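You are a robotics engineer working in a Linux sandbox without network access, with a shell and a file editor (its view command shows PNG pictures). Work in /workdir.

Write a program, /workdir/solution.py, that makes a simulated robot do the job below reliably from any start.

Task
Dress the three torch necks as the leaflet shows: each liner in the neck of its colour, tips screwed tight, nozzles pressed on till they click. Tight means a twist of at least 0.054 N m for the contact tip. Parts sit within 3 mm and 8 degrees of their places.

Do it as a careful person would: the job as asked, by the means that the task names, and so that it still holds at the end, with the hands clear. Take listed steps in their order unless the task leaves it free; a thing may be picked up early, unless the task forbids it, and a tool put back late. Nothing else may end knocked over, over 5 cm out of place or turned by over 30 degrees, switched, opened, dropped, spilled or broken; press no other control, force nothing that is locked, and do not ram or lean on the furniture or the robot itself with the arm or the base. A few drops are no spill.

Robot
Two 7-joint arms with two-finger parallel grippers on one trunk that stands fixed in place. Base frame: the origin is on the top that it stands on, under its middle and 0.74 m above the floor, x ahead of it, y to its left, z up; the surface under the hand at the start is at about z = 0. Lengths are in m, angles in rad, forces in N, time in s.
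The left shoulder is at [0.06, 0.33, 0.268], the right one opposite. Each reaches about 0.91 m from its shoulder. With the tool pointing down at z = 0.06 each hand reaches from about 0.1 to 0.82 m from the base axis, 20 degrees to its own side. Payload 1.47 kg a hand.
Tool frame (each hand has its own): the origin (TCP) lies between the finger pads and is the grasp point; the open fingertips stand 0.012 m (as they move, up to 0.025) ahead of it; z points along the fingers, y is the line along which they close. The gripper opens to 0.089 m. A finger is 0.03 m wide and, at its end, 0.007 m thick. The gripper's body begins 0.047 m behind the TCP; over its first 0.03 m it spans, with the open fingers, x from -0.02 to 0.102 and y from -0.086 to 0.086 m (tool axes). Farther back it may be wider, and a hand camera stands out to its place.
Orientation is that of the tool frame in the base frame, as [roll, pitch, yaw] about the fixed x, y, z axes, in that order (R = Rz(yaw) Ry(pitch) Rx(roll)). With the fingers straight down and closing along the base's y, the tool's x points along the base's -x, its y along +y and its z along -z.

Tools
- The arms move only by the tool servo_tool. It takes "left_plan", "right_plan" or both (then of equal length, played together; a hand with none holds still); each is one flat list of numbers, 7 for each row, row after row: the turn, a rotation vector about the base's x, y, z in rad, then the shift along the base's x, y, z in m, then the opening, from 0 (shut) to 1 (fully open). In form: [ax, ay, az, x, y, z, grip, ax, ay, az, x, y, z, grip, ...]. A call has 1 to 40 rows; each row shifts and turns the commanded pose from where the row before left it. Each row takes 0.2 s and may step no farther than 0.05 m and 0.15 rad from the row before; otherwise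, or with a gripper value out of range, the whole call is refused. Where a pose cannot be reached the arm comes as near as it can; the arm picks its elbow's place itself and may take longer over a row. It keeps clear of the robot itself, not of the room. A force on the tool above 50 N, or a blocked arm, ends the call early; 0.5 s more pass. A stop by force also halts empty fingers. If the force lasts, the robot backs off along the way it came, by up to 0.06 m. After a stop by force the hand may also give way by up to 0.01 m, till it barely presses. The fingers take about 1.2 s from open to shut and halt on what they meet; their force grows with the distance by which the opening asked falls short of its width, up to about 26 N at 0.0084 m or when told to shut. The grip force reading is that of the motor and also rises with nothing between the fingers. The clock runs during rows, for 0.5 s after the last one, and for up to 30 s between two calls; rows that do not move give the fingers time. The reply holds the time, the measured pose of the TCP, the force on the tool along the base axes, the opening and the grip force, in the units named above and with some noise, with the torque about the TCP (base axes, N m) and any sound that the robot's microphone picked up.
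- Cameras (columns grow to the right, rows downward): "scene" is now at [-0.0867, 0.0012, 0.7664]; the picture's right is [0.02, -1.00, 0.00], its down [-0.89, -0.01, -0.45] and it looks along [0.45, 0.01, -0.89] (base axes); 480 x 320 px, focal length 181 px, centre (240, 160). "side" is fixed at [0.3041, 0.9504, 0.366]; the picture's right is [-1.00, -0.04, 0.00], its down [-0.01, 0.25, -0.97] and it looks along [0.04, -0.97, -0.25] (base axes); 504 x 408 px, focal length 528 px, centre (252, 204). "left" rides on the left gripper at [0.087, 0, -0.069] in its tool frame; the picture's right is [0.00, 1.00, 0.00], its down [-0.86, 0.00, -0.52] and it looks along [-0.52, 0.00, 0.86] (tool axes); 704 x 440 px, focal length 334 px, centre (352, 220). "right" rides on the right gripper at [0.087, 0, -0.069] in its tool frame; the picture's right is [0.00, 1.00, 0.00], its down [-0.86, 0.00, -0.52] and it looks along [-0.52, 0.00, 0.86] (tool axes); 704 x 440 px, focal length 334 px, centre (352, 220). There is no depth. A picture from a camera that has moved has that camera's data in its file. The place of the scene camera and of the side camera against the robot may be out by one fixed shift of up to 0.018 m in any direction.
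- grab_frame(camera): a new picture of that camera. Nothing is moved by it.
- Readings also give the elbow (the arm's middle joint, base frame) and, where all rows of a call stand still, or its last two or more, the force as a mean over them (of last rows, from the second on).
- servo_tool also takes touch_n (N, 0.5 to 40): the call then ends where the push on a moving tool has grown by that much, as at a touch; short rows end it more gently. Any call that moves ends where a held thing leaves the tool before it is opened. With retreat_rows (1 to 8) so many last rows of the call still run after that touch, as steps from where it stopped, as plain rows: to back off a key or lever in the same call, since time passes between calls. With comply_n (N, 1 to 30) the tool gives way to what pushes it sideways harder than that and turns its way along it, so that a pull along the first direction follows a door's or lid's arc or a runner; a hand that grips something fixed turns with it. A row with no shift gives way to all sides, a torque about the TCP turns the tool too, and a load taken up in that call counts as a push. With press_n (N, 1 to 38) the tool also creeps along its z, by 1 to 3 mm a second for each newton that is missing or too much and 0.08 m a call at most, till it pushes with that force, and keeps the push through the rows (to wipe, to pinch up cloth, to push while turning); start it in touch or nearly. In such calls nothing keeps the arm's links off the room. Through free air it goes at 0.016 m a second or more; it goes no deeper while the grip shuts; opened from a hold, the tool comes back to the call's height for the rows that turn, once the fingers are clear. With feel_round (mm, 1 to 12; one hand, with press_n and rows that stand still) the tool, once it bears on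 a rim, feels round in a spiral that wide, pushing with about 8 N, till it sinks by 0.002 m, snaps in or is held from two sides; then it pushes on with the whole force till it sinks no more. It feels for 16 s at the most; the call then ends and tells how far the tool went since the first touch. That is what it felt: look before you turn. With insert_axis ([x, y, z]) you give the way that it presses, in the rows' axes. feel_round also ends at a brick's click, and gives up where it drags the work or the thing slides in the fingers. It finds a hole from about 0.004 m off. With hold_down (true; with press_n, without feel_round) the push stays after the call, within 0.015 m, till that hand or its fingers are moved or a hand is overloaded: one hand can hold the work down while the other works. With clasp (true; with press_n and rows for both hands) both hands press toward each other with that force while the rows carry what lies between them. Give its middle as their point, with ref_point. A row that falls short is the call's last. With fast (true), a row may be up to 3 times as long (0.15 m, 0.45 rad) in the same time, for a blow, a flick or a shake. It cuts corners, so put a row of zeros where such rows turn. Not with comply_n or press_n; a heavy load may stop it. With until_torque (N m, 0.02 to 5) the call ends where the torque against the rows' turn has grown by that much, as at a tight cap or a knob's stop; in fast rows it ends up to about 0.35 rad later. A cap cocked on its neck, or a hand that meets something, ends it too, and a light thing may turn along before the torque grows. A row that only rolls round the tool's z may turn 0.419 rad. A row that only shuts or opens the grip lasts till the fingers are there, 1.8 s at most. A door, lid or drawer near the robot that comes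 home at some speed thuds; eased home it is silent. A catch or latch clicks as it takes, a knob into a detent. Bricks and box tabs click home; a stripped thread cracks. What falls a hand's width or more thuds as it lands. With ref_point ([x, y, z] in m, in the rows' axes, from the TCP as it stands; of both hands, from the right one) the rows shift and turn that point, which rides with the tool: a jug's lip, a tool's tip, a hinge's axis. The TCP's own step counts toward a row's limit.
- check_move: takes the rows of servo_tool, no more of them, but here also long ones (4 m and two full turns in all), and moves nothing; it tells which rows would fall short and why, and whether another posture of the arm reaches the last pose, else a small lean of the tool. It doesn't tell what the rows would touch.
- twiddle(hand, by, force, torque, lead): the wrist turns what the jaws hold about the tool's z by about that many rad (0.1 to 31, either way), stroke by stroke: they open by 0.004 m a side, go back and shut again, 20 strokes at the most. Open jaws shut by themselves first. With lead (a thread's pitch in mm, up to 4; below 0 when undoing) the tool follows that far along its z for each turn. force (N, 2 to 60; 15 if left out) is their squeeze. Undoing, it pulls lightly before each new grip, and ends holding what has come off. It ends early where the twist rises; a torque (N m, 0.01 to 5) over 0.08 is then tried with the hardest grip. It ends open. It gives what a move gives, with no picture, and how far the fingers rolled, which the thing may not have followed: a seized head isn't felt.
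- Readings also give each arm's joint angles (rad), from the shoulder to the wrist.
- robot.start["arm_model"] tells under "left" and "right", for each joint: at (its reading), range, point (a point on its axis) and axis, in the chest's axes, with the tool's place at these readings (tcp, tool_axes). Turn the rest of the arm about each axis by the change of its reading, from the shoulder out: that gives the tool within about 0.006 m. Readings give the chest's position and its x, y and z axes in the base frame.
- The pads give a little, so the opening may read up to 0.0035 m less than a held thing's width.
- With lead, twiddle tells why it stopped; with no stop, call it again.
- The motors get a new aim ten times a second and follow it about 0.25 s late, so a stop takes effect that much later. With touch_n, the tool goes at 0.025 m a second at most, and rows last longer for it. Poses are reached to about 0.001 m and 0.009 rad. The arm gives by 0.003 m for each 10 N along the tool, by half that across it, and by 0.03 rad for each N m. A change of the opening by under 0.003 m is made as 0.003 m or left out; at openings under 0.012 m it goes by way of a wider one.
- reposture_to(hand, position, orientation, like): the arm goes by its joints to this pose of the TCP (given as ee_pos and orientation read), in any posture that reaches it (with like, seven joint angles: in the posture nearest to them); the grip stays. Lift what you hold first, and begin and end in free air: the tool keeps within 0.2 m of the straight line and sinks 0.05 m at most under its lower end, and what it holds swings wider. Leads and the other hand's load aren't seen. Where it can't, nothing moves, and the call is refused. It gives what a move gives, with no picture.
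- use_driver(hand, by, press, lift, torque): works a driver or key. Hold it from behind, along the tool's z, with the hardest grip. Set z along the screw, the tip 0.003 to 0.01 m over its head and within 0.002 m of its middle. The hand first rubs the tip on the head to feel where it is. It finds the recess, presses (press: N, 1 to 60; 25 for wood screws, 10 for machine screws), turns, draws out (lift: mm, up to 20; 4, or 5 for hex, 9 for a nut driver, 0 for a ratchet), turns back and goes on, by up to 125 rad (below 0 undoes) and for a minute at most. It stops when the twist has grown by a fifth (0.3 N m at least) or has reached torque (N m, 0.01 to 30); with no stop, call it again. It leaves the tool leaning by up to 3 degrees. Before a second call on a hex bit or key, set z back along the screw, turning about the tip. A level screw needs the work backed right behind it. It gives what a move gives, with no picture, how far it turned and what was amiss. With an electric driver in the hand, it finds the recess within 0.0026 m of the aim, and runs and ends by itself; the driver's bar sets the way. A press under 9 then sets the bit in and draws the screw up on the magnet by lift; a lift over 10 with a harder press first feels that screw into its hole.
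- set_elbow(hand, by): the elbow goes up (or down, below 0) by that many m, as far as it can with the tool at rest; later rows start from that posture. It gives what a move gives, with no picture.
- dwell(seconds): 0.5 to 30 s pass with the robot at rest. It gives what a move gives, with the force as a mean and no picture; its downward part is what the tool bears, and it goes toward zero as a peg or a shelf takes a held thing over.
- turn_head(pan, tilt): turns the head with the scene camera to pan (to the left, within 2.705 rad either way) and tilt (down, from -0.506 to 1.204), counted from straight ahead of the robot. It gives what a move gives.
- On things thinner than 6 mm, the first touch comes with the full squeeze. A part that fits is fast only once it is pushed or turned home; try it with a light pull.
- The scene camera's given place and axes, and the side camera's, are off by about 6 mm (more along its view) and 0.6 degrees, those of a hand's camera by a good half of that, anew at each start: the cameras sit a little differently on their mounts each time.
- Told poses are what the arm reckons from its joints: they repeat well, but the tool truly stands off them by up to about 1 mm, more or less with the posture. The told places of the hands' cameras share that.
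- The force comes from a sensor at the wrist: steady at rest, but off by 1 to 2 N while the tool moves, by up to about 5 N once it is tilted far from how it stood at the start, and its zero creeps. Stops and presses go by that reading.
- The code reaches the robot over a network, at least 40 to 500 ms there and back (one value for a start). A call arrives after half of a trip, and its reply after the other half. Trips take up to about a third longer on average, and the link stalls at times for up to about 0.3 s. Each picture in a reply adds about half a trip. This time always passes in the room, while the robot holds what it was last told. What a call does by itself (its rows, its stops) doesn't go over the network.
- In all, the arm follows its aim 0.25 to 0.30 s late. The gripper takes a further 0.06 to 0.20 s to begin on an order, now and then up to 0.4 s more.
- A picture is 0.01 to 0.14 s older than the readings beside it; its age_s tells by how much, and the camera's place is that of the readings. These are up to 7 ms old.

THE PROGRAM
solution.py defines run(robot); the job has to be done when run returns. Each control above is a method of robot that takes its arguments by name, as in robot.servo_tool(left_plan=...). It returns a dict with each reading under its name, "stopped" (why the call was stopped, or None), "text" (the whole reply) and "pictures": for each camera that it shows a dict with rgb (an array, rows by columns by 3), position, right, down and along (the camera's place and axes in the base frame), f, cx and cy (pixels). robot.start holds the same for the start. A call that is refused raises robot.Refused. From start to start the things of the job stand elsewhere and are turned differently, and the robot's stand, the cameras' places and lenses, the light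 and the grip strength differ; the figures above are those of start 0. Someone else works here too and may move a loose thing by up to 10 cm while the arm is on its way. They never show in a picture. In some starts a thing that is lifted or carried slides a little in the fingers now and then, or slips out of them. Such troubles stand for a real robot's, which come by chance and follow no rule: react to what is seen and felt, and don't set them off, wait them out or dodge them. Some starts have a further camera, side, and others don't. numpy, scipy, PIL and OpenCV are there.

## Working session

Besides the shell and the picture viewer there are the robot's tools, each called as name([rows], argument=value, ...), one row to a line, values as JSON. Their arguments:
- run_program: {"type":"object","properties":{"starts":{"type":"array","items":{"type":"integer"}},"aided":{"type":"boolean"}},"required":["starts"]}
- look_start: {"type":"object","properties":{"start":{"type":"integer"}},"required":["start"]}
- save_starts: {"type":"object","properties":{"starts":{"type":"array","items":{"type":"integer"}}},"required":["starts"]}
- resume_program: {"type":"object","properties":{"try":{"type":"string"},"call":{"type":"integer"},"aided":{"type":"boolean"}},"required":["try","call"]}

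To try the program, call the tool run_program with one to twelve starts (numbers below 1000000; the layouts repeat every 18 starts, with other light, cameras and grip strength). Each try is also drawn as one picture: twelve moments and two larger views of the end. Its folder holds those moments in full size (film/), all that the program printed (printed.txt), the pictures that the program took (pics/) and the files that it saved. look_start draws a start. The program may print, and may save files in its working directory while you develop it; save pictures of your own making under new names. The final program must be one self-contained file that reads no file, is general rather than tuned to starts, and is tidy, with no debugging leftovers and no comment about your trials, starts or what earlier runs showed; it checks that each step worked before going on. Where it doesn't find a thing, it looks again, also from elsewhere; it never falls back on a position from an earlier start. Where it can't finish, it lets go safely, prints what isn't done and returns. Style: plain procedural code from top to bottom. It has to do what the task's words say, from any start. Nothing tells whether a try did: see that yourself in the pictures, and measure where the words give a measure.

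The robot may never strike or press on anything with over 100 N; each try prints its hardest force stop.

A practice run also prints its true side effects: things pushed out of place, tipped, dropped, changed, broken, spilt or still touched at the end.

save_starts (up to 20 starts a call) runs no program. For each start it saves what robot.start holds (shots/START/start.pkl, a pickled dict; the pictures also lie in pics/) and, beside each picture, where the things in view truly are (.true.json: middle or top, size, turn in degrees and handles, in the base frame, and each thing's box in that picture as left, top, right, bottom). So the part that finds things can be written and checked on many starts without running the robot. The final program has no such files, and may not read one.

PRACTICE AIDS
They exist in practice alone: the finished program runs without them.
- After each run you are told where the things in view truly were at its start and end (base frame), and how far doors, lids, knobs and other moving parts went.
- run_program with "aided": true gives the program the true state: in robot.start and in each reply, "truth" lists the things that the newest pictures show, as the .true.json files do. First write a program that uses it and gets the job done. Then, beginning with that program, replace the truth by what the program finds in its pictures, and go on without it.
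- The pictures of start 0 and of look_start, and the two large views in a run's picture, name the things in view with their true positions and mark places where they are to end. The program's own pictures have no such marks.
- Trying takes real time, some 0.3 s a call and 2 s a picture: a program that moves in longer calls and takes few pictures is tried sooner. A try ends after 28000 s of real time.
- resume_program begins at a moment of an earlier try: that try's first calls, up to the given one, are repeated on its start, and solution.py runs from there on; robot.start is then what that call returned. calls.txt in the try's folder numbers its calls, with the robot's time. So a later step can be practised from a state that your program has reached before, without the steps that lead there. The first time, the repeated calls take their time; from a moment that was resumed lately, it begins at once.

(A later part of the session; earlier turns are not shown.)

```bash
cd /workdir && cat src/60_motion.py src/70_grasps.py
```

```text
# ---------------------------------------------------------------- keeping clear

TABLE = box(np.eye(4), [-1, -1, -0.2], [1, 1, 0])
# The postures that are tried: the twist of the upper arm, and the way the wrist is turned over.
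POSTURES = [(0, 0), (0.6, 0), (-0.6, 0), (1.2, 0), (-1.2, 0), *product((0.5, -0.5), (1, -1))]
# The wall behind the table and the room at its sides, which the arms keep out of.
BOUNDS = [box(np.eye(4), [0.7, -1, 0], [1.2, 1, 1.5])] + [box(np.eye(4), [-1, side * 0.68, 0], [1, side * 1.2, 0.2]) for side in (1, -1)]


class Trouble(Exception):
    """A step didn't go as planned."""


class Hopeless(Exception):
    """A part can't be fitted at all."""


def other(hand):
    return HANDS[1 - HANDS.index(hand)]


def tool_pose(job, hand):
    reading = job["reading"]
    return pose(Rotation.from_euler("xyz", reading[hand + "_orientation"]).as_matrix(), reading[hand + "_ee_pos"])


def joints_of(job, hand):
    return np.array(job["reading"][hand + "_joint angles"])


def opening(job, hand):
    return job["reading"][hand + "_grip_width"]


def placed(T, boxes):
    return [(T @ own, half) for own, half in boxes]


def hand_boxes(job, hand, width=None):
    """The gripper and what it holds, in the tool frame."""
    held = job["held"][hand]
    load = [part_box(held["kind"], held["pose"], 2 * MM)] if held else []
    return gripper_boxes(opening(job, hand) if width is None else width) + load


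def neck_boxes(job, colour):
    """A neck with what it wears."""
    T = pose(p=job["necks"][colour])
    boxes = [box(T, [-0.013, -0.013, 0.06], [0.013, 0.013, 0.119]), box(T, [-0.005, -0.005, 0.119], [0.005, 0.005, STUD_TOP])]
    return boxes + [part_box(kind, shifted(T, SEATS[kind] * Z)) for kind in job["dressed"][colour] if SEATS[kind] + length(kind) > STUD_TOP]


def room_boxes(job, part=None, neck=None, loose=True):
    """All that stands on the table, but for one part or one neck."""
    boxes = BOUNDS + job["stand"] + job["furniture"]
    boxes += [b for colour in job["necks"] if colour != neck for b in neck_boxes(job, colour)]
    return boxes + [part_box(p["kind"], p["pose"]) for p in job["parts"] if loose and p is not part and p["fit"] > SURE]


def arm_body(job, hand, joints=None, width=None):
    """An arm in some posture as obstacle: its gripper's boxes, its balls' centres and their radii."""
    arm = job["arms"][hand]
    tool = tool_pose(job, hand) if joints is None else tool_poses(arm, joints)[0]
    centres = arm_balls(arm, joints_of(job, hand) if joints is None else joints)[0]
    return placed(tool, hand_boxes(job, hand, width)), centres, arm["radii"]


def body_gaps(job, hand, joints, carried, boxes, body):
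    """For each posture, the least gap of the arm to the boxes, and of arm and gripper to `body` and the arm's own base."""
    arm, (other_boxes, other_centres, other_radii) = job["arms"][hand], body
    tools, balls, radii = tool_poses(arm, joints), arm_balls(arm, joints), arm["radii"]
    moving, base, wrist = arm["links"] >= 2, arm["links"] <= 1, arm["links"] >= 5

    def apart(a, a_radii, b, b_radii):
        return (norm(a[:, :, None] - b[..., None, :, :]) - a_radii[:, None] - b_radii).min((1, 2))

    centres = np.concatenate([np.broadcast_to(other_centres, balls.shape), balls[:, arm["links"] <= 2]], axis=1)
    local = (centres - tools[:, None, :3, 3]) @ tools[:, :3, :3]
    sizes = np.concatenate([other_radii, radii[arm["links"] <= 2]])
    return np.min([(point_gaps(balls[:, moving], boxes + other_boxes + [TABLE]).min(2) - radii[moving]).min(1),
                   apart(balls[:, moving], radii[moving], other_centres, other_radii),
                   apart(balls[:, wrist], radii[wrist], balls[:, base], radii[base]) + 0.01,
                   (point_gaps(local, carried).min(2) - sizes).min(1),
                   box_gaps(tools, carried, other_boxes or [TABLE]) + 1.0 * (not other_boxes)], axis=0)


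def rate_poses(job, hand, targets, costs, ways, carried, boxes, body, clear=1.5 * MM, keep=160):
    """Postures and costs for working at each target and moving from there by its `way`; infinite cost where it can't."""
    arm = job["arms"][hand]
    ways = np.broadcast_to(ways, (len(targets), 3))
    costs, postures = np.array(costs, float), np.zeros((len(targets), 7))
    costs[box_gaps(targets, carried[:12], [TABLE]) < 0.7 * MM] = np.inf
    gaps = np.ones(len(targets))
    for share in (0, 0.3, 0.6, 1):
        live = np.isfinite(costs) & (gaps > clear)
        frames = targets[live].copy()
        frames[:, :3, 3] += share * ways[live]
        gaps[live] = np.minimum(gaps[live], box_gaps(frames, carried, boxes + [(shifted(TABLE[0], -0.012 * Z), TABLE[1])]))
    costs += np.where(gaps > clear, 3 * ramp(gaps, clear + 0.01, 0) ** 2, np.inf)
    rated = np.full(len(targets), np.inf)
    order = np.argsort(costs)[:np.isfinite(costs).sum()]
    for first in range(0, len(order), keep):
        if rated.min() < costs[order[first]] + 0.5:
            break
        for twist, wrist in POSTURES:
            extra, batch = abs(twist) + 0.5 * abs(wrist), order[first:first + keep]
            batch = batch[costs[batch] + extra < np.minimum(rated[batch], rated.min() + 2)]
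            if not len(batch):
                continue
            far = targets[batch].copy()
            far[:, :3, 3] += ways[batch]
            near_joints, near_ok = solve_joints(arm, targets[batch], elbow_up_seeds(arm, targets[batch], twist, wrist), 16)
            far_joints, far_ok = solve_joints(arm, far, near_joints, 5)
            gap = np.minimum(*(body_gaps(job, hand, q, carried, boxes, body) for q in (near_joints, far_joints)))
            margin = np.minimum(*(joint_margin(arm, q) for q in (near_joints, far_joints)))
            margin = np.minimum(margin, np.minimum(near_joints[:, 3] - 0.35, np.abs(near_joints[:, 5]) - 0.1))
            cost = (costs[batch] + extra + 4 * ramp(gap, 0.04, 0) ** 2 + 2 * ramp(margin, 0.5, 0) ** 2
                    + 0.06 * np.abs(far_joints - joints_of(job, hand)).sum(1))
            cost[~(near_ok & far_ok & (gap > 4 * MM) & (margin > 0.08) & (norm(far_joints - near_joints) < 1.2))] = np.inf
            better = cost < rated[batch]
            rated[batch[better]], postures[batch[better]] = cost[better], far_joints[better]
    return postures, rated


# ---------------------------------------------------------------- moving

def call(job, control, **arguments):
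    """Use one of the robot's controls and keep its readings; a held part that is gone is a trouble."""
    reply = job["reading"] = getattr(job["robot"], control)(**arguments)
    for hand, held in job["held"].items():
        if held and abs(opening(job, hand) - held["width"]) > max(3 * MM, 0.3 * held["width"]):
            job["held"][hand], job["aim"][hand] = None, tool_pose(job, hand)
            job["last seen"][held["kind"]] = apply(tool_pose(job, hand), middle(held["kind"], held["pose"]))
            raise Trouble(f"the {held['kind']} left the fingers")
    return reply


def rows_to(job, hand, target, step):
    aim = job["aim"][hand]
    change = np.concatenate([rotvec(target[:3, :3] @ aim[:3, :3].T), target[:3, 3] - aim[:3, 3]])
    count = int(np.clip(np.ceil(max(norm(change[:3]) / 0.12, norm(change[3:]) / step)), 1, 40))
    return {hand + "_plan": [*map(float, change / count), job["grip"][hand]] * count}


def move(job, hand, target, step=0.02, **options):
    """Take the tool straight to the target; False where a touch ended the move before it."""
    begin, rows = job["aim"][hand], rows_to(job, hand, target, step)
    job["aim"][hand] = target
    reply = call(job, "servo_tool", **rows, **options)
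    now = tool_pose(job, hand)
    if reply["stopped"]:
        way = unit(target[:3, 3] - begin[:3, 3])
        job["aim"][hand] = shifted(begin, way * np.dot(now[:3, 3] - begin[:3, 3], way))
        if "touch_n" not in options:
            job["aim"][hand] = now
            raise Trouble(f"the {hand} arm was stopped")
    elif "out of reach" in reply["text"] and norm(now[:3, 3] - target[:3, 3]) > 2 * MM:
        job["aim"][hand] = now
        raise Trouble(f"the {hand} arm fell short")
    elif "touch_n" not in options and norm(now[:3, 3] - target[:3, 3]) > 1.6 * MM:
        job["aim"][hand] = pose(target[:3, :3], now[:3, 3])
    return not reply["stopped"]


def move_by(job, hand, shift, step=0.02, **options):
    return move(job, hand, shifted(job["aim"][hand], shift), step, **options)


def can_move(job, hand, target):
    return "fall short" not in job["robot"].check_move(**rows_to(job, hand, target, 0.015))["text"]


def settle(job, hand, point, goal):
    """Where a point given in the tool's axes reads as farther from its goal than the arm's play, shift the tool."""
    for _ in range(2):
        error = goal - apply(tool_pose(job, hand), point)
        if norm(error * [1, 1, 0.5]) < 1 * MM or not move_by(job, hand, 0.6 * error, 0.002, touch_n=5):
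            break


def set_grip(job, hand, width):
    if abs(min(width, OPEN) - job["grip"][hand] * OPEN) > 0.5 * MM:
        job["grip"][hand] = min(1.0, float(width / OPEN))
        call(job, "servo_tool", **{hand + "_plan": [0, 0, 0, 0, 0, 0, job["grip"][hand]]})


def raised(arm, joints, height):
    """The posture that holds the tool as this one does, but no lower than the height."""
    T = tool_poses(arm, joints)
    T[0, 2, 3] = max(T[0, 2, 3], height)
    found, ok = solve_joints(arm, T, [joints])
    return found[0] if ok[0] and joint_margin(arm, found[0]) > 0.02 and norm(found[0] - joints) < 2 else joints


def free_way(job, hand, goal):
    """Postures by which the arm gets to the goal clear of everything, or None."""
    arm, begin = job["arms"][hand], joints_of(job, hand)
    boxes, carried, body = room_boxes(job), hand_boxes(job, hand), arm_body(job, other(hand))
    routes = [[begin, goal]]
    for height in (0.14, 0.19, 0.24, 0.3, 0.37):
        up, down = raised(arm, begin, height), raised(arm, goal, height)
        routes += [[begin, up, goal], [begin, down, goal], [begin, up, down, goal]]
    routes += [[begin, up, job["park"][hand], down, goal]]
    best, best_gap = None, 0.3
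    for route in routes:
        path = np.vstack([np.linspace(a, b, int(np.abs(b - a).max() / 0.04) + 2) for a, b in zip(route, route[1:])])
        tools = tool_poses(arm, path)
        gaps = np.minimum(box_gaps(tools, carried, boxes + [TABLE]), body_gaps(job, hand, path, carried, boxes, body))
        gone = np.concatenate([[0], np.cumsum(np.abs(np.diff(path, axis=0)).max(1))])
        wanted = np.minimum(0.025, np.minimum(gaps[0] + 0.03 * gone, gaps[-1] + 0.03 * (gone[-1] - gone)))
        gap = 1 + ((gaps - wanted) / np.maximum(wanted, 4 * MM)).min()
        if gap > best_gap:
            best, best_gap = route, gap
        if gap > 0.9:
            break
    return best


def travel(job, hand, goal, target=None):
    """Bring the arm through free air into a posture; `target` is the tool's exact pose there."""
    arm = job["arms"][hand]
    route = free_way(job, hand, goal)
    if route is None and not job["held"][other(hand)] and norm(joints_of(job, other(hand)) - job["park"][other(hand)]) > 0.2:
        park(job, other(hand))
        route = free_way(job, hand, goal)
    if route is None:
        raise Trouble(f"no free way for the {hand} arm")
    stops = []
    for a, b in zip(route, route[1:]):
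        stops += list(np.linspace(a, b, int(np.ceil(np.abs(b - a)[:6].max() / 0.9 + 1e-9)) + 1)[1:]) * bool(norm(b - a) > 0.01)
    for count, joints in enumerate(stops or [goal], 1):
        T = target if target is not None and count >= len(stops) else tool_poses(arm, joints)[0]
        before, job["aim"][hand] = job["aim"][hand], T
        try:
            reply = call(job, "reposture_to", hand=hand, position=T[:3, 3].tolist(), like=joints.tolist(),
                         orientation=Rotation.from_matrix(T[:3, :3]).as_euler("xyz").tolist())
        except job["robot"].Refused:
            job["aim"][hand] = before
            for step in [*tool_poses(arm, np.linspace(joints_of(job, hand), joints, 4)[1:-1]), T]:
                move(job, hand, step, 0.03)
            continue
        if reply["stopped"]:
            job["aim"][hand] = tool_pose(job, hand)
            raise Trouble(f"the {hand} arm was stopped on its way")


def park_posture(arm):
    base = arm["points"][0] * [1, 1, 0]
    outward = heading(0.75 * np.sign(base[1]))
    T = pose(frame(-Z, outward), base + 0.3 * outward + 0.34 * Z)[None]
    return solve_joints(arm, T, elbow_up_seeds(arm, T, 0))[0][0]


def park(job, hand):
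    if norm(joints_of(job, hand) - job["park"][hand]) > 0.2:
        travel(job, hand, job["park"][hand])


# ---------------------------------------------------------------- choosing a grasp

APPROACH = 0.055


def tool_at(R, point, across, bite, width):
    """The tool's pose that has the point on its pads, `across` from their middle and `bite` behind their end."""
    return pose(R, point - R @ [across, 0, finger_end(width) - bite])


def ends(kind, T):
    """The poses that count as this one: parts that look alike from both ends may be taken either way up."""
    return [T] if kind in ("tip", "nozzle") else [T, flipped(kind, T)]


def end_grasps(kind, T):
    """Grasps by the top, in which the part can go onto a neck; each with its cost and the part's pose as held."""
    width = 2 * np.interp(BARE[kind] + 2 * MM, *profile(kind).T)
    for U, lean, roll in product(ends(kind, T), np.radians([0, 12, -12, 24, -24, 35, -35]), np.radians(np.arange(0, 360, 10))):
        if lean == 0 or kind not in ("tip", "nozzle"):
            R = U[:3, :3] @ turn(roll * Z) @ turn(lean * Y) @ DOWN
            across = -np.clip(0.025 * lean, -0.009, 0.009)
            height = BARE[kind] - 1.5 * MM * bool(lean) + (0.016 - abs(across)) * abs(np.sin(lean))
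            yield tool_at(R, apply(U, height * Z), across, 0, width), 4 * abs(lean), U


def side_grasps(kind, T):
    """Grasps across the foot, which leave the top free for the other hand."""
    r = radius(kind)
    for U, side, roll, pitch in product(ends(kind, T), (1, -1), np.radians([0, 8, -8, 16, -16, 24, -24]), np.radians([0, 8, -8])):
        axis = U[:3, 2]
        R = turn(roll * axis) @ frame(unit(axis * axis[2] - Z), -side * axis) @ turn(pitch * Y)
        for bite in np.array([r - 1.7 * MM, r - 3.2 * MM, r - 5 * MM, r - 7.5 * MM]).clip(1.3 * MM):
            edge = apply(U, (min(BARE[kind], 0.5 * length(kind)) - 3 * MM - 0.025 * max(0, -side * pitch)) * Z)
            if bite >= 0.35 * r:
                yield tool_at(R, edge, -side * 0.016, bite, 2 * r), 3 * abs(roll) + 6 * abs(pitch) + 2 * (1 - bite / r) + 0.8 * (side < 0), U


def any_grasps(kind, T):
    """Grasps across the part or over its ends, good only for carrying it elsewhere; each with its width."""
    axis, r = T[:3, 2], radius(kind)
    level = [unit(np.cross(axis, Z))] if abs(axis[2]) < 0.95 else heading(np.arange(0, np.pi, 0.26))
    holds = [(closing, share, 2 * r) for closing in level for share in (0.5, 0.3, 0.7)]
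    holds += [(axis, 0.5, length(kind))] * bool(abs(axis[2]) < 0.5)
    for (closing, share, width), side, lean, roll in product(holds, (1, -1), np.radians(np.arange(-48, 49, 12)), np.radians([0, 12, -12])):
        down = unit(closing * closing[2] - Z)
        R = frame(down, side * np.cross(closing, down)) @ turn(roll * X) @ turn(lean * Y)
        for across, bite in product((0, 0.011, -0.011), (r - 1.4 * MM, 0.6 * r, 0.35 * r)):
            cost = 1.5 * abs(lean) + 5 * abs(roll) + 2 * abs(share - 0.5) + 2 * (1 - bite / r) + 0.5 * (closing is axis)
            yield tool_at(R, apply(T, share * length(kind) * Z), across, bite, width), cost, width


def grasp_options(kind, T):
    """All grasps, as (use, tool pose, cost, the part's pose, its width between the pads)."""
    options = [("fit", tool, cost, U, 2 * np.interp(BARE[kind] + 2 * MM, *profile(kind).T)) for tool, cost, U in end_grasps(kind, T)]
    if kind not in ("ring", "diffuser") and abs(T[2, 2]) < 0.9:
        options += [("pass", tool, cost + 1, U, 2 * radius(kind)) for tool, cost, U in side_grasps(kind, T)]
    tipped = kind in ("ring", "diffuser") and abs(T[2, 2]) < 0.7
    for tool, cost, width in any_grasps(kind, T):
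        upright = abs(tool[:3, 2] @ T[:3, 2]) > 0.55 and abs(tool[:3, 1] @ T[:3, 2]) < 0.3
        options.append(("shift", tool, cost + 5.5 + 3 * (tipped and not upright), T, width))
    return [option for option in options if option[1][2, 2] < -0.6]


def plan_grasp(job, part, near=None):
    """The best grasp of a part, or None; `near` is a hand and a pose of its tool, to which close grasps are favoured."""
    options, boxes, best = grasp_options(part["kind"], part["pose"]), room_boxes(job, part=part), None
    for use in ("fit", "pass", "shift"):
        for hand, slack, width in product(HANDS, (0.014, 0.008), sorted({round(o[4], 4) for o in options if o[0] == use})):
            group = [o for o in options if o[0] == use and round(o[4], 4) == width]
            targets = np.array([o[1] for o in group])
            costs = np.array([o[2] for o in group]) + (slack < 0.01)
            costs += ramp(norm(part["pose"][:2, 3] - job["arms"][hand]["points"][0, :2]), 0.3, 0.8)
            for failed_hand, failed in job["failed grasps"]:
                costs += 4 * (failed_hand == hand) * (norm((targets - failed)[:, :3] * [0.1, 0.1, 0.1, 1]).max(1) < 0.02)
            if near is not None:
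                costs += np.minimum(1.5, 3 * norm(targets[:, :3, :3] - near[1][:3, :3]).max(1) + 1.5 * (hand != near[0]))
            if best is None or costs.min() < best["cost"]:
                body = arm_body(job, other(hand), job["park"][other(hand)])
                carried = gripper_boxes(width + slack) + finger_boxes(width)
                postures, rated = rate_poses(job, hand, targets, costs, -APPROACH * targets[:, :3, 2], carried, boxes, body)
                k = rated.argmin()
                if rated[k] < (best["cost"] if best else np.inf):
                    best = {"use": use, "hand": hand, "tool": targets[k], "joints": postures[k], "cost": rated[k],
                            "width": width, "opening": width + slack, "pose": group[k][3]}
    return best
```

```bash
cd /workdir && cat src/75_looking.py src/80_handling.py
```

```text
# ---------------------------------------------------------------- looking

# The first look round with the left hand: point looked at, the camera's bearing, rise and distance, and the opening.
SURVEY = [((0.42, 0.30), 0.0, 1.4, 0.46, OPEN), ((0.36, 0.08), 1.2, 1.25, 0.48, 0.045),
          ((0.12, 0.12), 0.0, 1.1, 0.5, 0.03), ((0.25, 0.42), -0.7, 1.2, 0.48, OPEN)]


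def snap(job, hand):
    """A picture from a hand's camera, with the shapes of the robot that may hide things in it."""
    view = make_view(job["robot"].grab_frame(camera=hand)["pictures"][hand], CAMERA, opening(job, hand))
    view["hand"] = hand
    view["boxes"] = (placed(view["tool"], gripper_boxes(view["width"])[:7])
                     + placed(tool_pose(job, other(hand)), gripper_boxes(opening(job, other(hand)))))
    view["balls"] = [(centre, size + 8 * MM) for name, arm in job["arms"].items()
                     for centre, size, link in zip(arm_balls(arm, joints_of(job, name))[0], arm["radii"], arm["links"])
                     if link < 5 or name != hand]
    return view


def prepare(job, view, boxes):
    """Give a view its camera's true place and tint, and the boxes that hide things in it."""
    view["camera"], view["tint"] = view["tool"] @ job["mounts"][view["hand"]], job["tints"].get(view["hand"])
    view["depth"] = depth_picture(view, view["boxes"] + boxes, view["balls"])
    return view


def look(job, hand, neck=None):
    return prepare(job, snap(job, hand), room_boxes(job, neck=neck, loose=False))


def looking_pose(point, bearing, rise, distance):
    """The tool's pose in which its camera looks at the point from this side, this steeply and from this far."""
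    along = -np.cos(rise) * heading(bearing) - np.sin(rise) * Z
    return pose(frame(along, np.cross(heading(bearing), Z)), point - distance * along) @ inverse(CAMERA)


def hidden_share(eyes, probes, boxes, balls):
    """For each eye, the share of the probe points that it can't see."""
    directions, distances = unit(probes - eyes[:, None]), norm(probes - eyes[:, None])
    nearest = np.min([box_hits(eyes[:, None], directions, T, half) for T, half in boxes], axis=0)
    hidden = nearest < distances - 1 * MM
    for centre, size in balls:
        along = ((centre - eyes)[:, None] * directions).sum(-1)
        hidden |= (along > 0) & (along < distances) & (norm(centre - eyes)[:, None] ** 2 - along ** 2 < size ** 2)
    return hidden.mean(1)


def go_to_best(job, hand, targets, postures, costs):
    """Take the arm to the cheapest target that it has a free way to; the target's index."""
    for _ in range(5):
        k = costs.argmin()
        if np.isfinite(costs[k]) and free_way(job, hand, postures[k]) is not None:
            travel(job, hand, postures[k], targets[k])
            return k
        costs = np.where(norm(postures - postures[k]) < 0.5, np.inf, costs)
    raise Trouble(f"the {hand} arm finds no place to work from")


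def rate_looks(job, hand, probes, rises, distances, liking, body, neck=None, sweep=()):
    """Poses from which a camera sees the probes, with postures and costs; `liking` rates the lines of sight."""
    point, boxes = probes.mean(0), room_boxes(job) + list(sweep)
    rows = list(product(np.arange(0, 2 * np.pi, np.pi / 12), rises, distances))
    targets = np.array([looking_pose(point, *row) for row in rows])
    eyes = (targets @ CAMERA)[:, :3, 3]
    screens = room_boxes(job, neck=neck, loose=False) + body[0]
    costs = (8 * hidden_share(eyes, probes, screens, zip(*body[1:])) + liking(unit(eyes - point))
             + [0.4 * rises.index(rise) + 0.6 * distances.index(distance) for _, rise, distance in rows])
    return (targets, *rate_poses(job, hand, targets, costs, np.zeros(3), gripper_boxes(OPEN), boxes, body, clear=0.012))


def look_at(job, point, distances=(0.22, 0.28, 0.35), shun=(), neck=None):
    """A view of the place from whichever hand has the best one, and not along the shunned lines of sight."""
    probes = point + np.vstack([0.02 * heading(np.arange(6.0)), np.zeros(3)])
    plans = {}
    for hand in HANDS:
        body = arm_body(job, other(hand), job["park"][other(hand)])
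        plans[hand] = rate_looks(job, hand, probes, (1.0, 1.25, 0.75), distances, lambda sights: sum(
            (4 * ramp(sights @ sight, 0.7, 1) for sight in shun), 0 * sights[:, 0]), body, neck)
    hand = min(HANDS, key=lambda hand: plans[hand][2].min())
    park(job, other(hand))
    go_to_best(job, hand, *plans[hand])
    set_grip(job, hand, OPEN)
    return look(job, hand, neck)


def survey(job):
    """Calibrate the hand cameras, and find the necks, the things around them and the parts."""
    views = []
    for shift in ((0, 0), (-0.05, 0.06), (0.03, -0.08)):
        for hand in HANDS:
            arm, side = job["arms"][hand], np.sign(job["arms"][hand]["points"][0, 1])
            park(job, other(hand))
            for spot, bearing, rise, distance, width in SURVEY:
                target = looking_pose(np.append(np.add(spot, shift) * [1, side], 0), side * bearing, rise, distance)[None]
                joints, reached = solve_joints(arm, target, elbow_up_seeds(arm, target, 0))
                if reached[0] and joint_margin(arm, joints[0]) > 0.02 and free_way(job, hand, joints[0]):
                    travel(job, hand, joints[0], target[0])
                    set_grip(job, hand, width)
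                    views.append(snap(job, hand))
            own = [dict(view, camera=view["tool"] @ CAMERA) for view in views if view["hand"] == hand]
            job["mounts"][hand] = camera_mount(own)[0]
            job["tints"][hand] = table_tint([prepare(job, view, job["stand"]) for view in own])
        ready = [prepare(job, dict(view), job["stand"]) for view in views]
        necks, block, leaflet = find_necks(ready), find_block(ready), find_leaflet(ready)
        if necks and block and leaflet:
            break
    if not necks:
        raise Trouble("the necks aren't to be seen")
    beyond = max(foot[0] for foot in necks.values()) + 0.19
    job["necks"], job["block"] = necks, block
    job["furniture"] = fixture_boxes(ready, necks) + [leaflet or box(np.eye(4), [beyond, -0.4, 0], [1, 0.4, 0.3])] + [block] * bool(block)
    for view in ready:
        update_parts(job, prepare(job, view, room_boxes(job, loose=False)))


# ---------------------------------------------------------------- keeping track of the loose parts

def evidence(fit):
    return 0.55 * float(ramp(fit, 0.2, 0.8))


def update_parts(job, view):
    """Let a view confirm, move, add or strike off parts; a part's "fit" is how far it is believed in."""
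    found = detect_parts(view, job["block"], [(part["kind"], part["pose"]) for part in job["parts"]])
    found = [(fit, kind, T) for fit, kind, T in found
             if unit(eye(view) - middle(kind, T))[2] > np.interp(norm(eye(view) - T[:3, 3]), [0.2, 0.26], [0.25, 0.5])]
    for part in job["parts"]:
        kind, centre = part["kind"], middle(part["kind"], part["pose"])
        away, part["seen"] = norm(centre - eye(view)), 0.0
        same = [entry for entry in found if entry[1] == kind and norm(middle(kind, entry[2]) - centre) < 0.008 + 0.2 * length(kind)]
        if same:
            fit, _, T = same[0]
            found = [entry for entry in found if entry is not same[0]]
            part["fit"], part["seen"] = 1 - (1 - part["fit"]) * (1 - evidence(fit)), fit
            detail = fit * unit(eye(view) - centre)[2] / away
            if detail > 0.8 * part["detail"] or (away < 0.22 and fit > 0.6):
                part["pose"], part["detail"] = T, detail
        elif away < 0.6 and eye(view)[2] > 0.55 * away:
            probes = apply(part["pose"], grid([-1, 1], [-1, 1], [0.5, 1]).reshape(-1, 3) * [radius(kind), radius(kind), length(kind)])
            if in_sight(view, probes).mean() > 0.8:
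                if part["fit"] > SURE:
                    job["last seen"][kind] = centre
                part["fit"] *= 0.2 if away < 0.35 else 0.6
    job["parts"] = [part for part in job["parts"] if part["fit"] > 0.07]
    for fit, kind, T in found:
        job["parts"].append({"kind": kind, "pose": T, "fit": evidence(fit), "seen": fit, "detail": 0.7 * fit / norm(T[:3, 3] - eye(view))})
    for part in sorted(job["parts"], key=lambda part: part["seen"]):
        if any(entry["seen"] > max(0.5, part["seen"]) and overlap(part["kind"], part["pose"], entry["kind"], entry["pose"]) for entry in job["parts"]):
            forget(job, part)


def forget(job, part):
    job["parts"] = [entry for entry in job["parts"] if entry is not part]


def examine(job, part):
    """Look at a doubtful part from two sides, and either learn how it lies or strike it off."""
    kind, centre = part["kind"], middle(part["kind"], part["pose"])
    views = [look_at(job, centre)]
    views.append(look_at(job, centre, shun=[unit(eye(views[0]) - centre)]))
    for view in views:
        update_parts(job, view)
    T, fit = free_fit(views, kind, part["pose"])
    resting = np.mean([follow(view, kind, part["pose"])[0] for view in views])
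    rivals = [entry for entry in job["parts"] if entry is not part and overlap(kind, T, entry["kind"], entry["pose"])]
    forget(job, part)
    if fit > max([0.35] + [entry["seen"] for entry in rivals if entry["kind"] != kind]):
        for entry in rivals:
            forget(job, entry)
        lies_flat = resting > fit - 0.05 and norm(as_row(kind, T)[:3] - middle(kind, part["pose"])) < 3 * MM
        job["parts"].append(dict(part, pose=part["pose"] if lies_flat else T, fit=0.9, detail=fit / 0.22, examined=True))


def believed(job, kind):
    return [part for part in job["parts"] if part["kind"] == kind and part["fit"] > SURE]


def search(job, kind):
    """Look for a part of this kind till one is found: first near where one was last, then all over the table."""
    start = job["last seen"].get(kind)
    if start is None:
        start = job["block"][0][:3, 3] if "liner" in kind and job["block"] else job["necks"]["red"]
    spots = grid(np.arange(0.0, 0.65, 0.15), np.arange(-0.48, 0.5, 0.16), [0.01]).reshape(-1, 3)
    spots = [start * [1, 1, 0] + 0.01 * Z] * 3 + list(spots[np.argsort(norm(spots - start))])
    sights, examined = [], 0
    while spots and not believed(job, kind):
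        doubtful = [part for part in job["parts"] if part["kind"] == kind and (part["fit"] > 0.25 or len(sights) > 2)]
        try:
            if doubtful and examined < len(sights):
                part = max(doubtful, key=lambda part: part["fit"] - 0.5 * norm(part["pose"][:3, 3] - start))
                examined, part["fit"] = examined + 1, 0.8 * part["fit"]
                examine(job, part)
            else:
                spot = spots.pop(0)
                sights.append(np.zeros(3))
                view = look_at(job, spot, (0.3, 0.36, 0.24), sights if len(sights) < 4 else ())
                sights[-1] = unit(eye(view) - spot)
                update_parts(job, view)
        except Trouble:
            make_safe(job)


# ---------------------------------------------------------------- taking parts up, passing them over, putting them down

def back_from(T, distance):
    return shifted(T, -distance * T[:3, 2])


def grip(job, hand, kind, T, use, width):
    """Shut the fingers on a part that lies at T and should be this wide; whether they hold it."""
    set_grip(job, hand, 0)
    felt = opening(job, hand)
    if not 0.7 * width - 0.5 * MM < felt < width + 3.5 * MM:
        return False
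    U = inverse(tool_pose(job, hand)) @ T
    axis, centre = U[:3, 2], middle(kind, U)
    axis = unit(axis * ([1, 0, 1] if abs(axis[1]) < 0.7 else [0, 1, 0]))
    U = pose(swing(U[:3, 2], axis) @ U[:3, :3], centre * [1, 0, 1] - axis * length(kind) / 2)
    job["held"][hand] = {"kind": kind, "pose": U, "width": felt, "use": use}
    return True


def let_go(job, hand, slack=0.012):
    job["held"][hand] = None
    set_grip(job, hand, opening(job, hand) + slack)


def choose_grasp(job, kind):
    """The part of this kind that is the easiest to take, and its grasp."""
    search(job, kind)
    if not believed(job, kind):
        raise Hopeless(f"no {kind} is to be found")
    plans = [(part, plan_grasp(job, part)) for part in believed(job, kind)]
    part, grasp = min(plans, key=lambda plan: plan[1]["cost"] + 8 * (1 - plan[0]["fit"]) if plan[1] else np.inf)
    if grasp is None:
        part["fit"] = SURE
        raise Trouble(f"the {kind} can't be got at")
    return part, grasp


def hover_over(job, part, grasp):
    """Bring a hand before the part and look again, till the grasp suits what is seen; that grasp."""
    for _ in range(4):
        hand, kind = grasp["hand"], part["kind"]
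        job["failed grasps"].append((hand, grasp["tool"]))
        park(job, other(hand))
        set_grip(job, hand, grasp["opening"])
        travel(job, hand, grasp["joints"], back_from(grasp["tool"], APPROACH))
        job["failed grasps"].pop()
        update_parts(job, look(job, hand))
        if part["seen"] < (0.25 if part.get("examined") else 0.4):
            part["fit"] = min(part["fit"], SURE)
            raise Trouble(f"the {kind} isn't as it was seen before")
        again = plan_grasp(job, part, near=(hand, grasp["tool"]))
        if again is None:
            break
        if (again["hand"] == hand and np.abs(again["joints"] - grasp["joints"]).max() < 0.35
                and norm(again["tool"][:3, 3] - grasp["tool"][:3, 3]) < 0.015):
            return again
        grasp = again
    raise Trouble(f"no grasp suits the {part['kind']}")


def pick(job, kind):
    """Take up a part of this kind."""
    part, grasp = choose_grasp(job, kind)
    grasp = hover_over(job, part, grasp)
    hand, target = grasp["hand"], grasp["tool"]
    job["failed grasps"].append((hand, target))
    job["last seen"][kind] = middle(kind, part["pose"])
    set_grip(job, hand, grasp["opening"])
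    move(job, hand, back_from(target, APPROACH - 0.01))
    if not can_move(job, hand, target):
        raise Trouble(f"the {hand} arm can't reach the {kind}")
    part["fit"] = SURE
    if not move(job, hand, target, 0.005, touch_n=5) and norm(tool_pose(job, hand)[:3, 3] - target[:3, 3]) > 2 * MM:
        raise Trouble(f"the fingers met something on their way to the {kind}")
    settle(job, hand, np.zeros(3), target[:3, 3])
    if "liner" in kind and middle(kind, part["pose"])[2] < 3 * MM and not move_by(job, hand, -4 * MM * Z, 0.0006, touch_n=2):
        move_by(job, hand, (finger_end(grasp["width"]) - finger_end(grasp["opening"]) + 0.8 * MM) * Z)
    if not grip(job, hand, kind, grasp["pose"], grasp["use"], grasp["width"]):
        set_grip(job, hand, grasp["opening"])
        raise Trouble(f"the fingers missed the {kind}")
    job["failed grasps"].pop()
    forget(job, part)
    if "liner" in kind and abs(part["pose"][2, 2]) > 0.95:
        move_by(job, hand, 0.024 * Z, 0.008)
    move(job, hand, back_from(job["aim"][hand], APPROACH), 0.015)


def gauge(job, hand, views):
    """Find from both hands' views how a part truly sits in the fingers; the fit."""
    held = job["held"][hand]
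    kind, expected = held["kind"], held["pose"]
    tool = views[HANDS.index(hand)]["camera"] @ inverse(job["mounts"][hand])
    centre = middle(kind, expected)
    slide = np.array([3 * MM, 3 * MM, min(0.1, 2.5 * length(kind))])

    def place(x, swell=0):
        T = tool @ pose(turn([x[4], x[2], x[5]]), centre + [x[0], x[3], x[1]]) @ shifted(expected, -centre)
        return T @ np.diag([1 + swell, 1 + swell, 1, 1])

    def score(xs):
        rows = np.hstack([apply(tool, centre + np.outer(xs[:, 0], X) + np.outer(xs[:, 1], Z)),
                          turn(np.outer(xs[:, 2], Y)) @ expected[:3, 2] @ tool[:3, :3].T])
        return np.mean([outline_fit(view, kind, rows, False) for view in views], axis=0) - 0.01 * norm(xs / slide)

    tries = np.random.default_rng(0).normal(size=(1200, 3)) * slide * np.linspace(0, 1.6, 1200)[:, None]
    first, fit = climb(score, tries, slide / 4, 4, 100)
    first = np.pad(first, (0, 5))
    items = [(view, solid_edges(kind), lambda x, k=k: place(first + x, x[6 + k])) for k, view in enumerate(views)]
    x, _ = fit_edges(items, [*slide / 4, 0.3 * MM, 0.008, 0.008, 0.03, 0.03], (2.5, 2, 1.5, 1.5))
    held["pose"] = inverse(tool) @ place(first + x)
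    return fit


def taking_pose(kind, T, giver, side):
    """The other hand's grasp of the part's top, with its fingers at right angles to the giver's."""
    width = 2 * np.interp(BARE[kind] + 2 * MM, *profile(kind).T)
    return tool_at(frame(-T[:3, 2], side * giver[:3, 1]), apply(T, BARE[kind] * Z), 0, 0, width), width


def clear_spots(job):
    """Places on the table before the robot, and how far each is from everything."""
    spots = grid(np.arange(0.15, 0.4, 0.03), np.arange(-0.33, 0.34, 0.03), [0.0]).reshape(-1, 3)
    return spots, point_gaps(spots, room_boxes(job)).min(1)


def plan_passing(job, giver):
    """Where the giver shows the part, and from which side the other hand takes it."""
    held, taker = job["held"][giver], other(giver)
    kind, toward = held["kind"], np.sign(job["arms"][taker]["points"][0, 1])
    spots, room = clear_spots(job)
    central = (np.abs(spots[:, 1]) < 0.16) & (spots[:, 0] > 0.2)
    shows, costs = [], []
    for spot, gap in zip(spots[central][::2], room[central][::2]):
        for height, rise, swerve in product((0.1, 0.15, 0.21), (0.8, 0.55), (0, 0.4, -0.4)):
            axis = np.cos(rise) * heading(toward * np.pi / 2 + swerve) + np.sin(rise) * Z
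            tool = frame(axis, -Z) @ frame(held["pose"][:3, 2], Z).T
            shows.append(pose(tool, spot + height * Z - tool @ middle(kind, held["pose"])))
            costs.append(8 * height + ramp(gap, 0.07, 0) + abs(swerve) + abs(rise - 0.8) + 3 * abs(spot[1]))
    shows, boxes = np.array(shows), room_boxes(job)
    postures, costs = rate_poses(job, giver, shows, costs, -0.05 * shows[:, :3, 2], hand_boxes(job, giver, held["width"] + 0.016),
                                 boxes, arm_body(job, taker, job["park"][taker]), clear=0.012)
    plans = []
    for k in [k for k in np.argsort(costs)[:60] if np.isfinite(costs[k])]:
        joints = solve_joints(job["arms"][giver], shows[k][None], postures[k][None], 6)[0][0]
        takes, widths = zip(*(taking_pose(kind, shows[k] @ held["pose"], shows[k], side) for side in (1, -1)))
        takes = np.array([back_from(T, 0.02) for T in takes])
        body = (placed(shows[k], gripper_boxes(held["width"]))[4:], *arm_body(job, giver, joints)[1:])
        far, rated = rate_poses(job, taker, takes, [0, 0], -0.04 * takes[:, :3, 2], gripper_boxes(widths[0] + 0.016), boxes, body, clear=0.012)
        if np.isfinite(rated.min()):
            plans.append((costs[k] + rated.min(), k, joints, (1, -1)[rated.argmin()], far[rated.argmin()]))
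        if len(plans) == 6:
            break
    for _, k, joints, side, far in sorted(plans, key=lambda plan: plan[:2]):
        if free_way(job, giver, joints):
            return shows[k], joints, side, far
    raise Trouble(f"no room to pass the {kind} over")


def pass_over(job, giver):
    """Let the other hand take the part by its top."""
    held, taker = job["held"][giver], other(giver)
    kind = held["kind"]
    park(job, taker)
    show, joints, side, far = plan_passing(job, giver)
    travel(job, giver, joints, show)
    target, width = taking_pose(kind, show @ held["pose"], show, side)
    set_grip(job, taker, width + 0.016)
    travel(job, taker, far, back_from(target, 0.06))
    gauge(job, giver, [look(job, hand) for hand in HANDS])
    T = tool_pose(job, giver) @ held["pose"]
    target, _ = taking_pose(kind, T, tool_pose(job, giver), side)
    fingers = placed(tool_pose(job, giver), gripper_boxes(held["width"]))
    depths = np.array([back_from(target, k * MM) for k in np.arange(0, 7, 0.5)])
    gaps = box_gaps(depths, gripper_boxes(width + 0.016) + finger_boxes(width), fingers)
    if gaps.max() < 1.5 * MM:
        held["use"] = "shift"
        raise Trouble(f"too little of the {kind} is bare")
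    target = depths[(gaps >= 1.5 * MM).argmax()]
    move(job, taker, back_from(target, 0.035))
    if not move(job, taker, target, 0.004, touch_n=4):
        if norm(tool_pose(job, taker)[:3, 3] - target[:3, 3]) > 4 * MM:
            raise Trouble(f"the fingers met something on their way to the {kind}")
        move(job, taker, back_from(job["aim"][taker], 1 * MM))
    if not grip(job, taker, kind, T, "fit", width):
        set_grip(job, taker, width + 0.016)
        raise Trouble(f"the fingers missed the {kind}")
    let_go(job, giver, 0.016)
    move(job, giver, back_from(job["aim"][giver], 0.05))


def put_down(job, hand):
    """Put the held part on a clear place where it is easy to take up again."""
    held = job["held"][hand]
    kind, axis = held["kind"], held["pose"][:3, 2]
    upright = abs(axis[2]) > 0.55 and (axis[2] < 0 or kind not in ("tip", "nozzle"))
    if upright and ("liner" not in kind or abs(axis[2]) > 0.9):
        R, height = swing(-np.sign(axis[2]) * axis, Z), length(kind) / 2
    else:
        R, height = frame(X, -Z) @ frame(axis, Z).T, radius(kind)
    spots, room = clear_spots(job)
    own_base = norm(spots - job["arms"][hand]["points"][0] * [1, 1, 0])
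    merit = 4 * ramp(room, 0.08, 0.02) + 12 * np.abs(own_base - 0.3) + 12 * ramp(np.abs(spots[:, 1]), 0.12, 0) * 0.12
    rows = list(product(np.argsort(merit)[:12], np.arange(0, 6.2, 0.26), (0, 0.004, 0.008)))
    turned = [turn(yaw * Z) @ R for _, yaw, _ in rows]
    targets = np.array([pose(Q, spots[k] + (height + drop) * Z - Q @ middle(kind, held["pose"])) for Q, (k, _, drop) in zip(turned, rows)])
    lengthwise = np.abs(np.array(turned) @ axis @ X)
    park(job, other(hand))
    postures, costs = rate_poses(job, hand, targets, [merit[k] + 300 * drop for k, _, drop in rows] + 0.5 * lengthwise, APPROACH * Z,
                                 gripper_boxes(held["width"] + 0.012) + finger_boxes(held["width"]), room_boxes(job), arm_body(job, other(hand)))
    target = targets[go_to_best(job, hand, np.array([shifted(T, APPROACH * Z) for T in targets]), postures, costs)]
    move(job, hand, shifted(target, 0.012 * Z), 0.01)
    move(job, hand, shifted(target, -3 * MM * Z), 0.002, touch_n=3)
    T = tool_pose(job, hand) @ held["pose"]
    let_go(job, hand)
    move_by(job, hand, APPROACH * Z)
    job["last seen"][kind] = middle(kind, T)
    update_parts(job, look(job, hand))


def make_safe(job):
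    """After a trouble: open what holds nothing, and draw each low hand back from whatever it is near."""
    for hand in sorted(HANDS, key=lambda hand: bool(job["held"][hand])):
        try:
            if not job["held"][hand] and job["grip"][hand] == 0:
                set_grip(job, hand, opening(job, hand) + 0.012)
            T, carried = tool_pose(job, hand), hand_boxes(job, hand)
            boxes = room_boxes(job) + arm_body(job, other(hand))[0] + [TABLE]
            ways = [np.array([shifted(T, k * way) for k in (0, 0.01, 0.025, 0.04)]) for way in (Z, -T[:3, 2])]
            gaps = [box_gaps(way, carried, boxes) for way in ways]
            k = np.argmax([gap.sum() for gap in gaps])
            if gaps[k][0] < 0.012 or (T[2, 3] < 0.2 and gaps[k].min() > 0.01):
                job["aim"][hand] = T
                move(job, hand, ways[k][-1], 0.005, touch_n=15)
        except Trouble:
            continue
```

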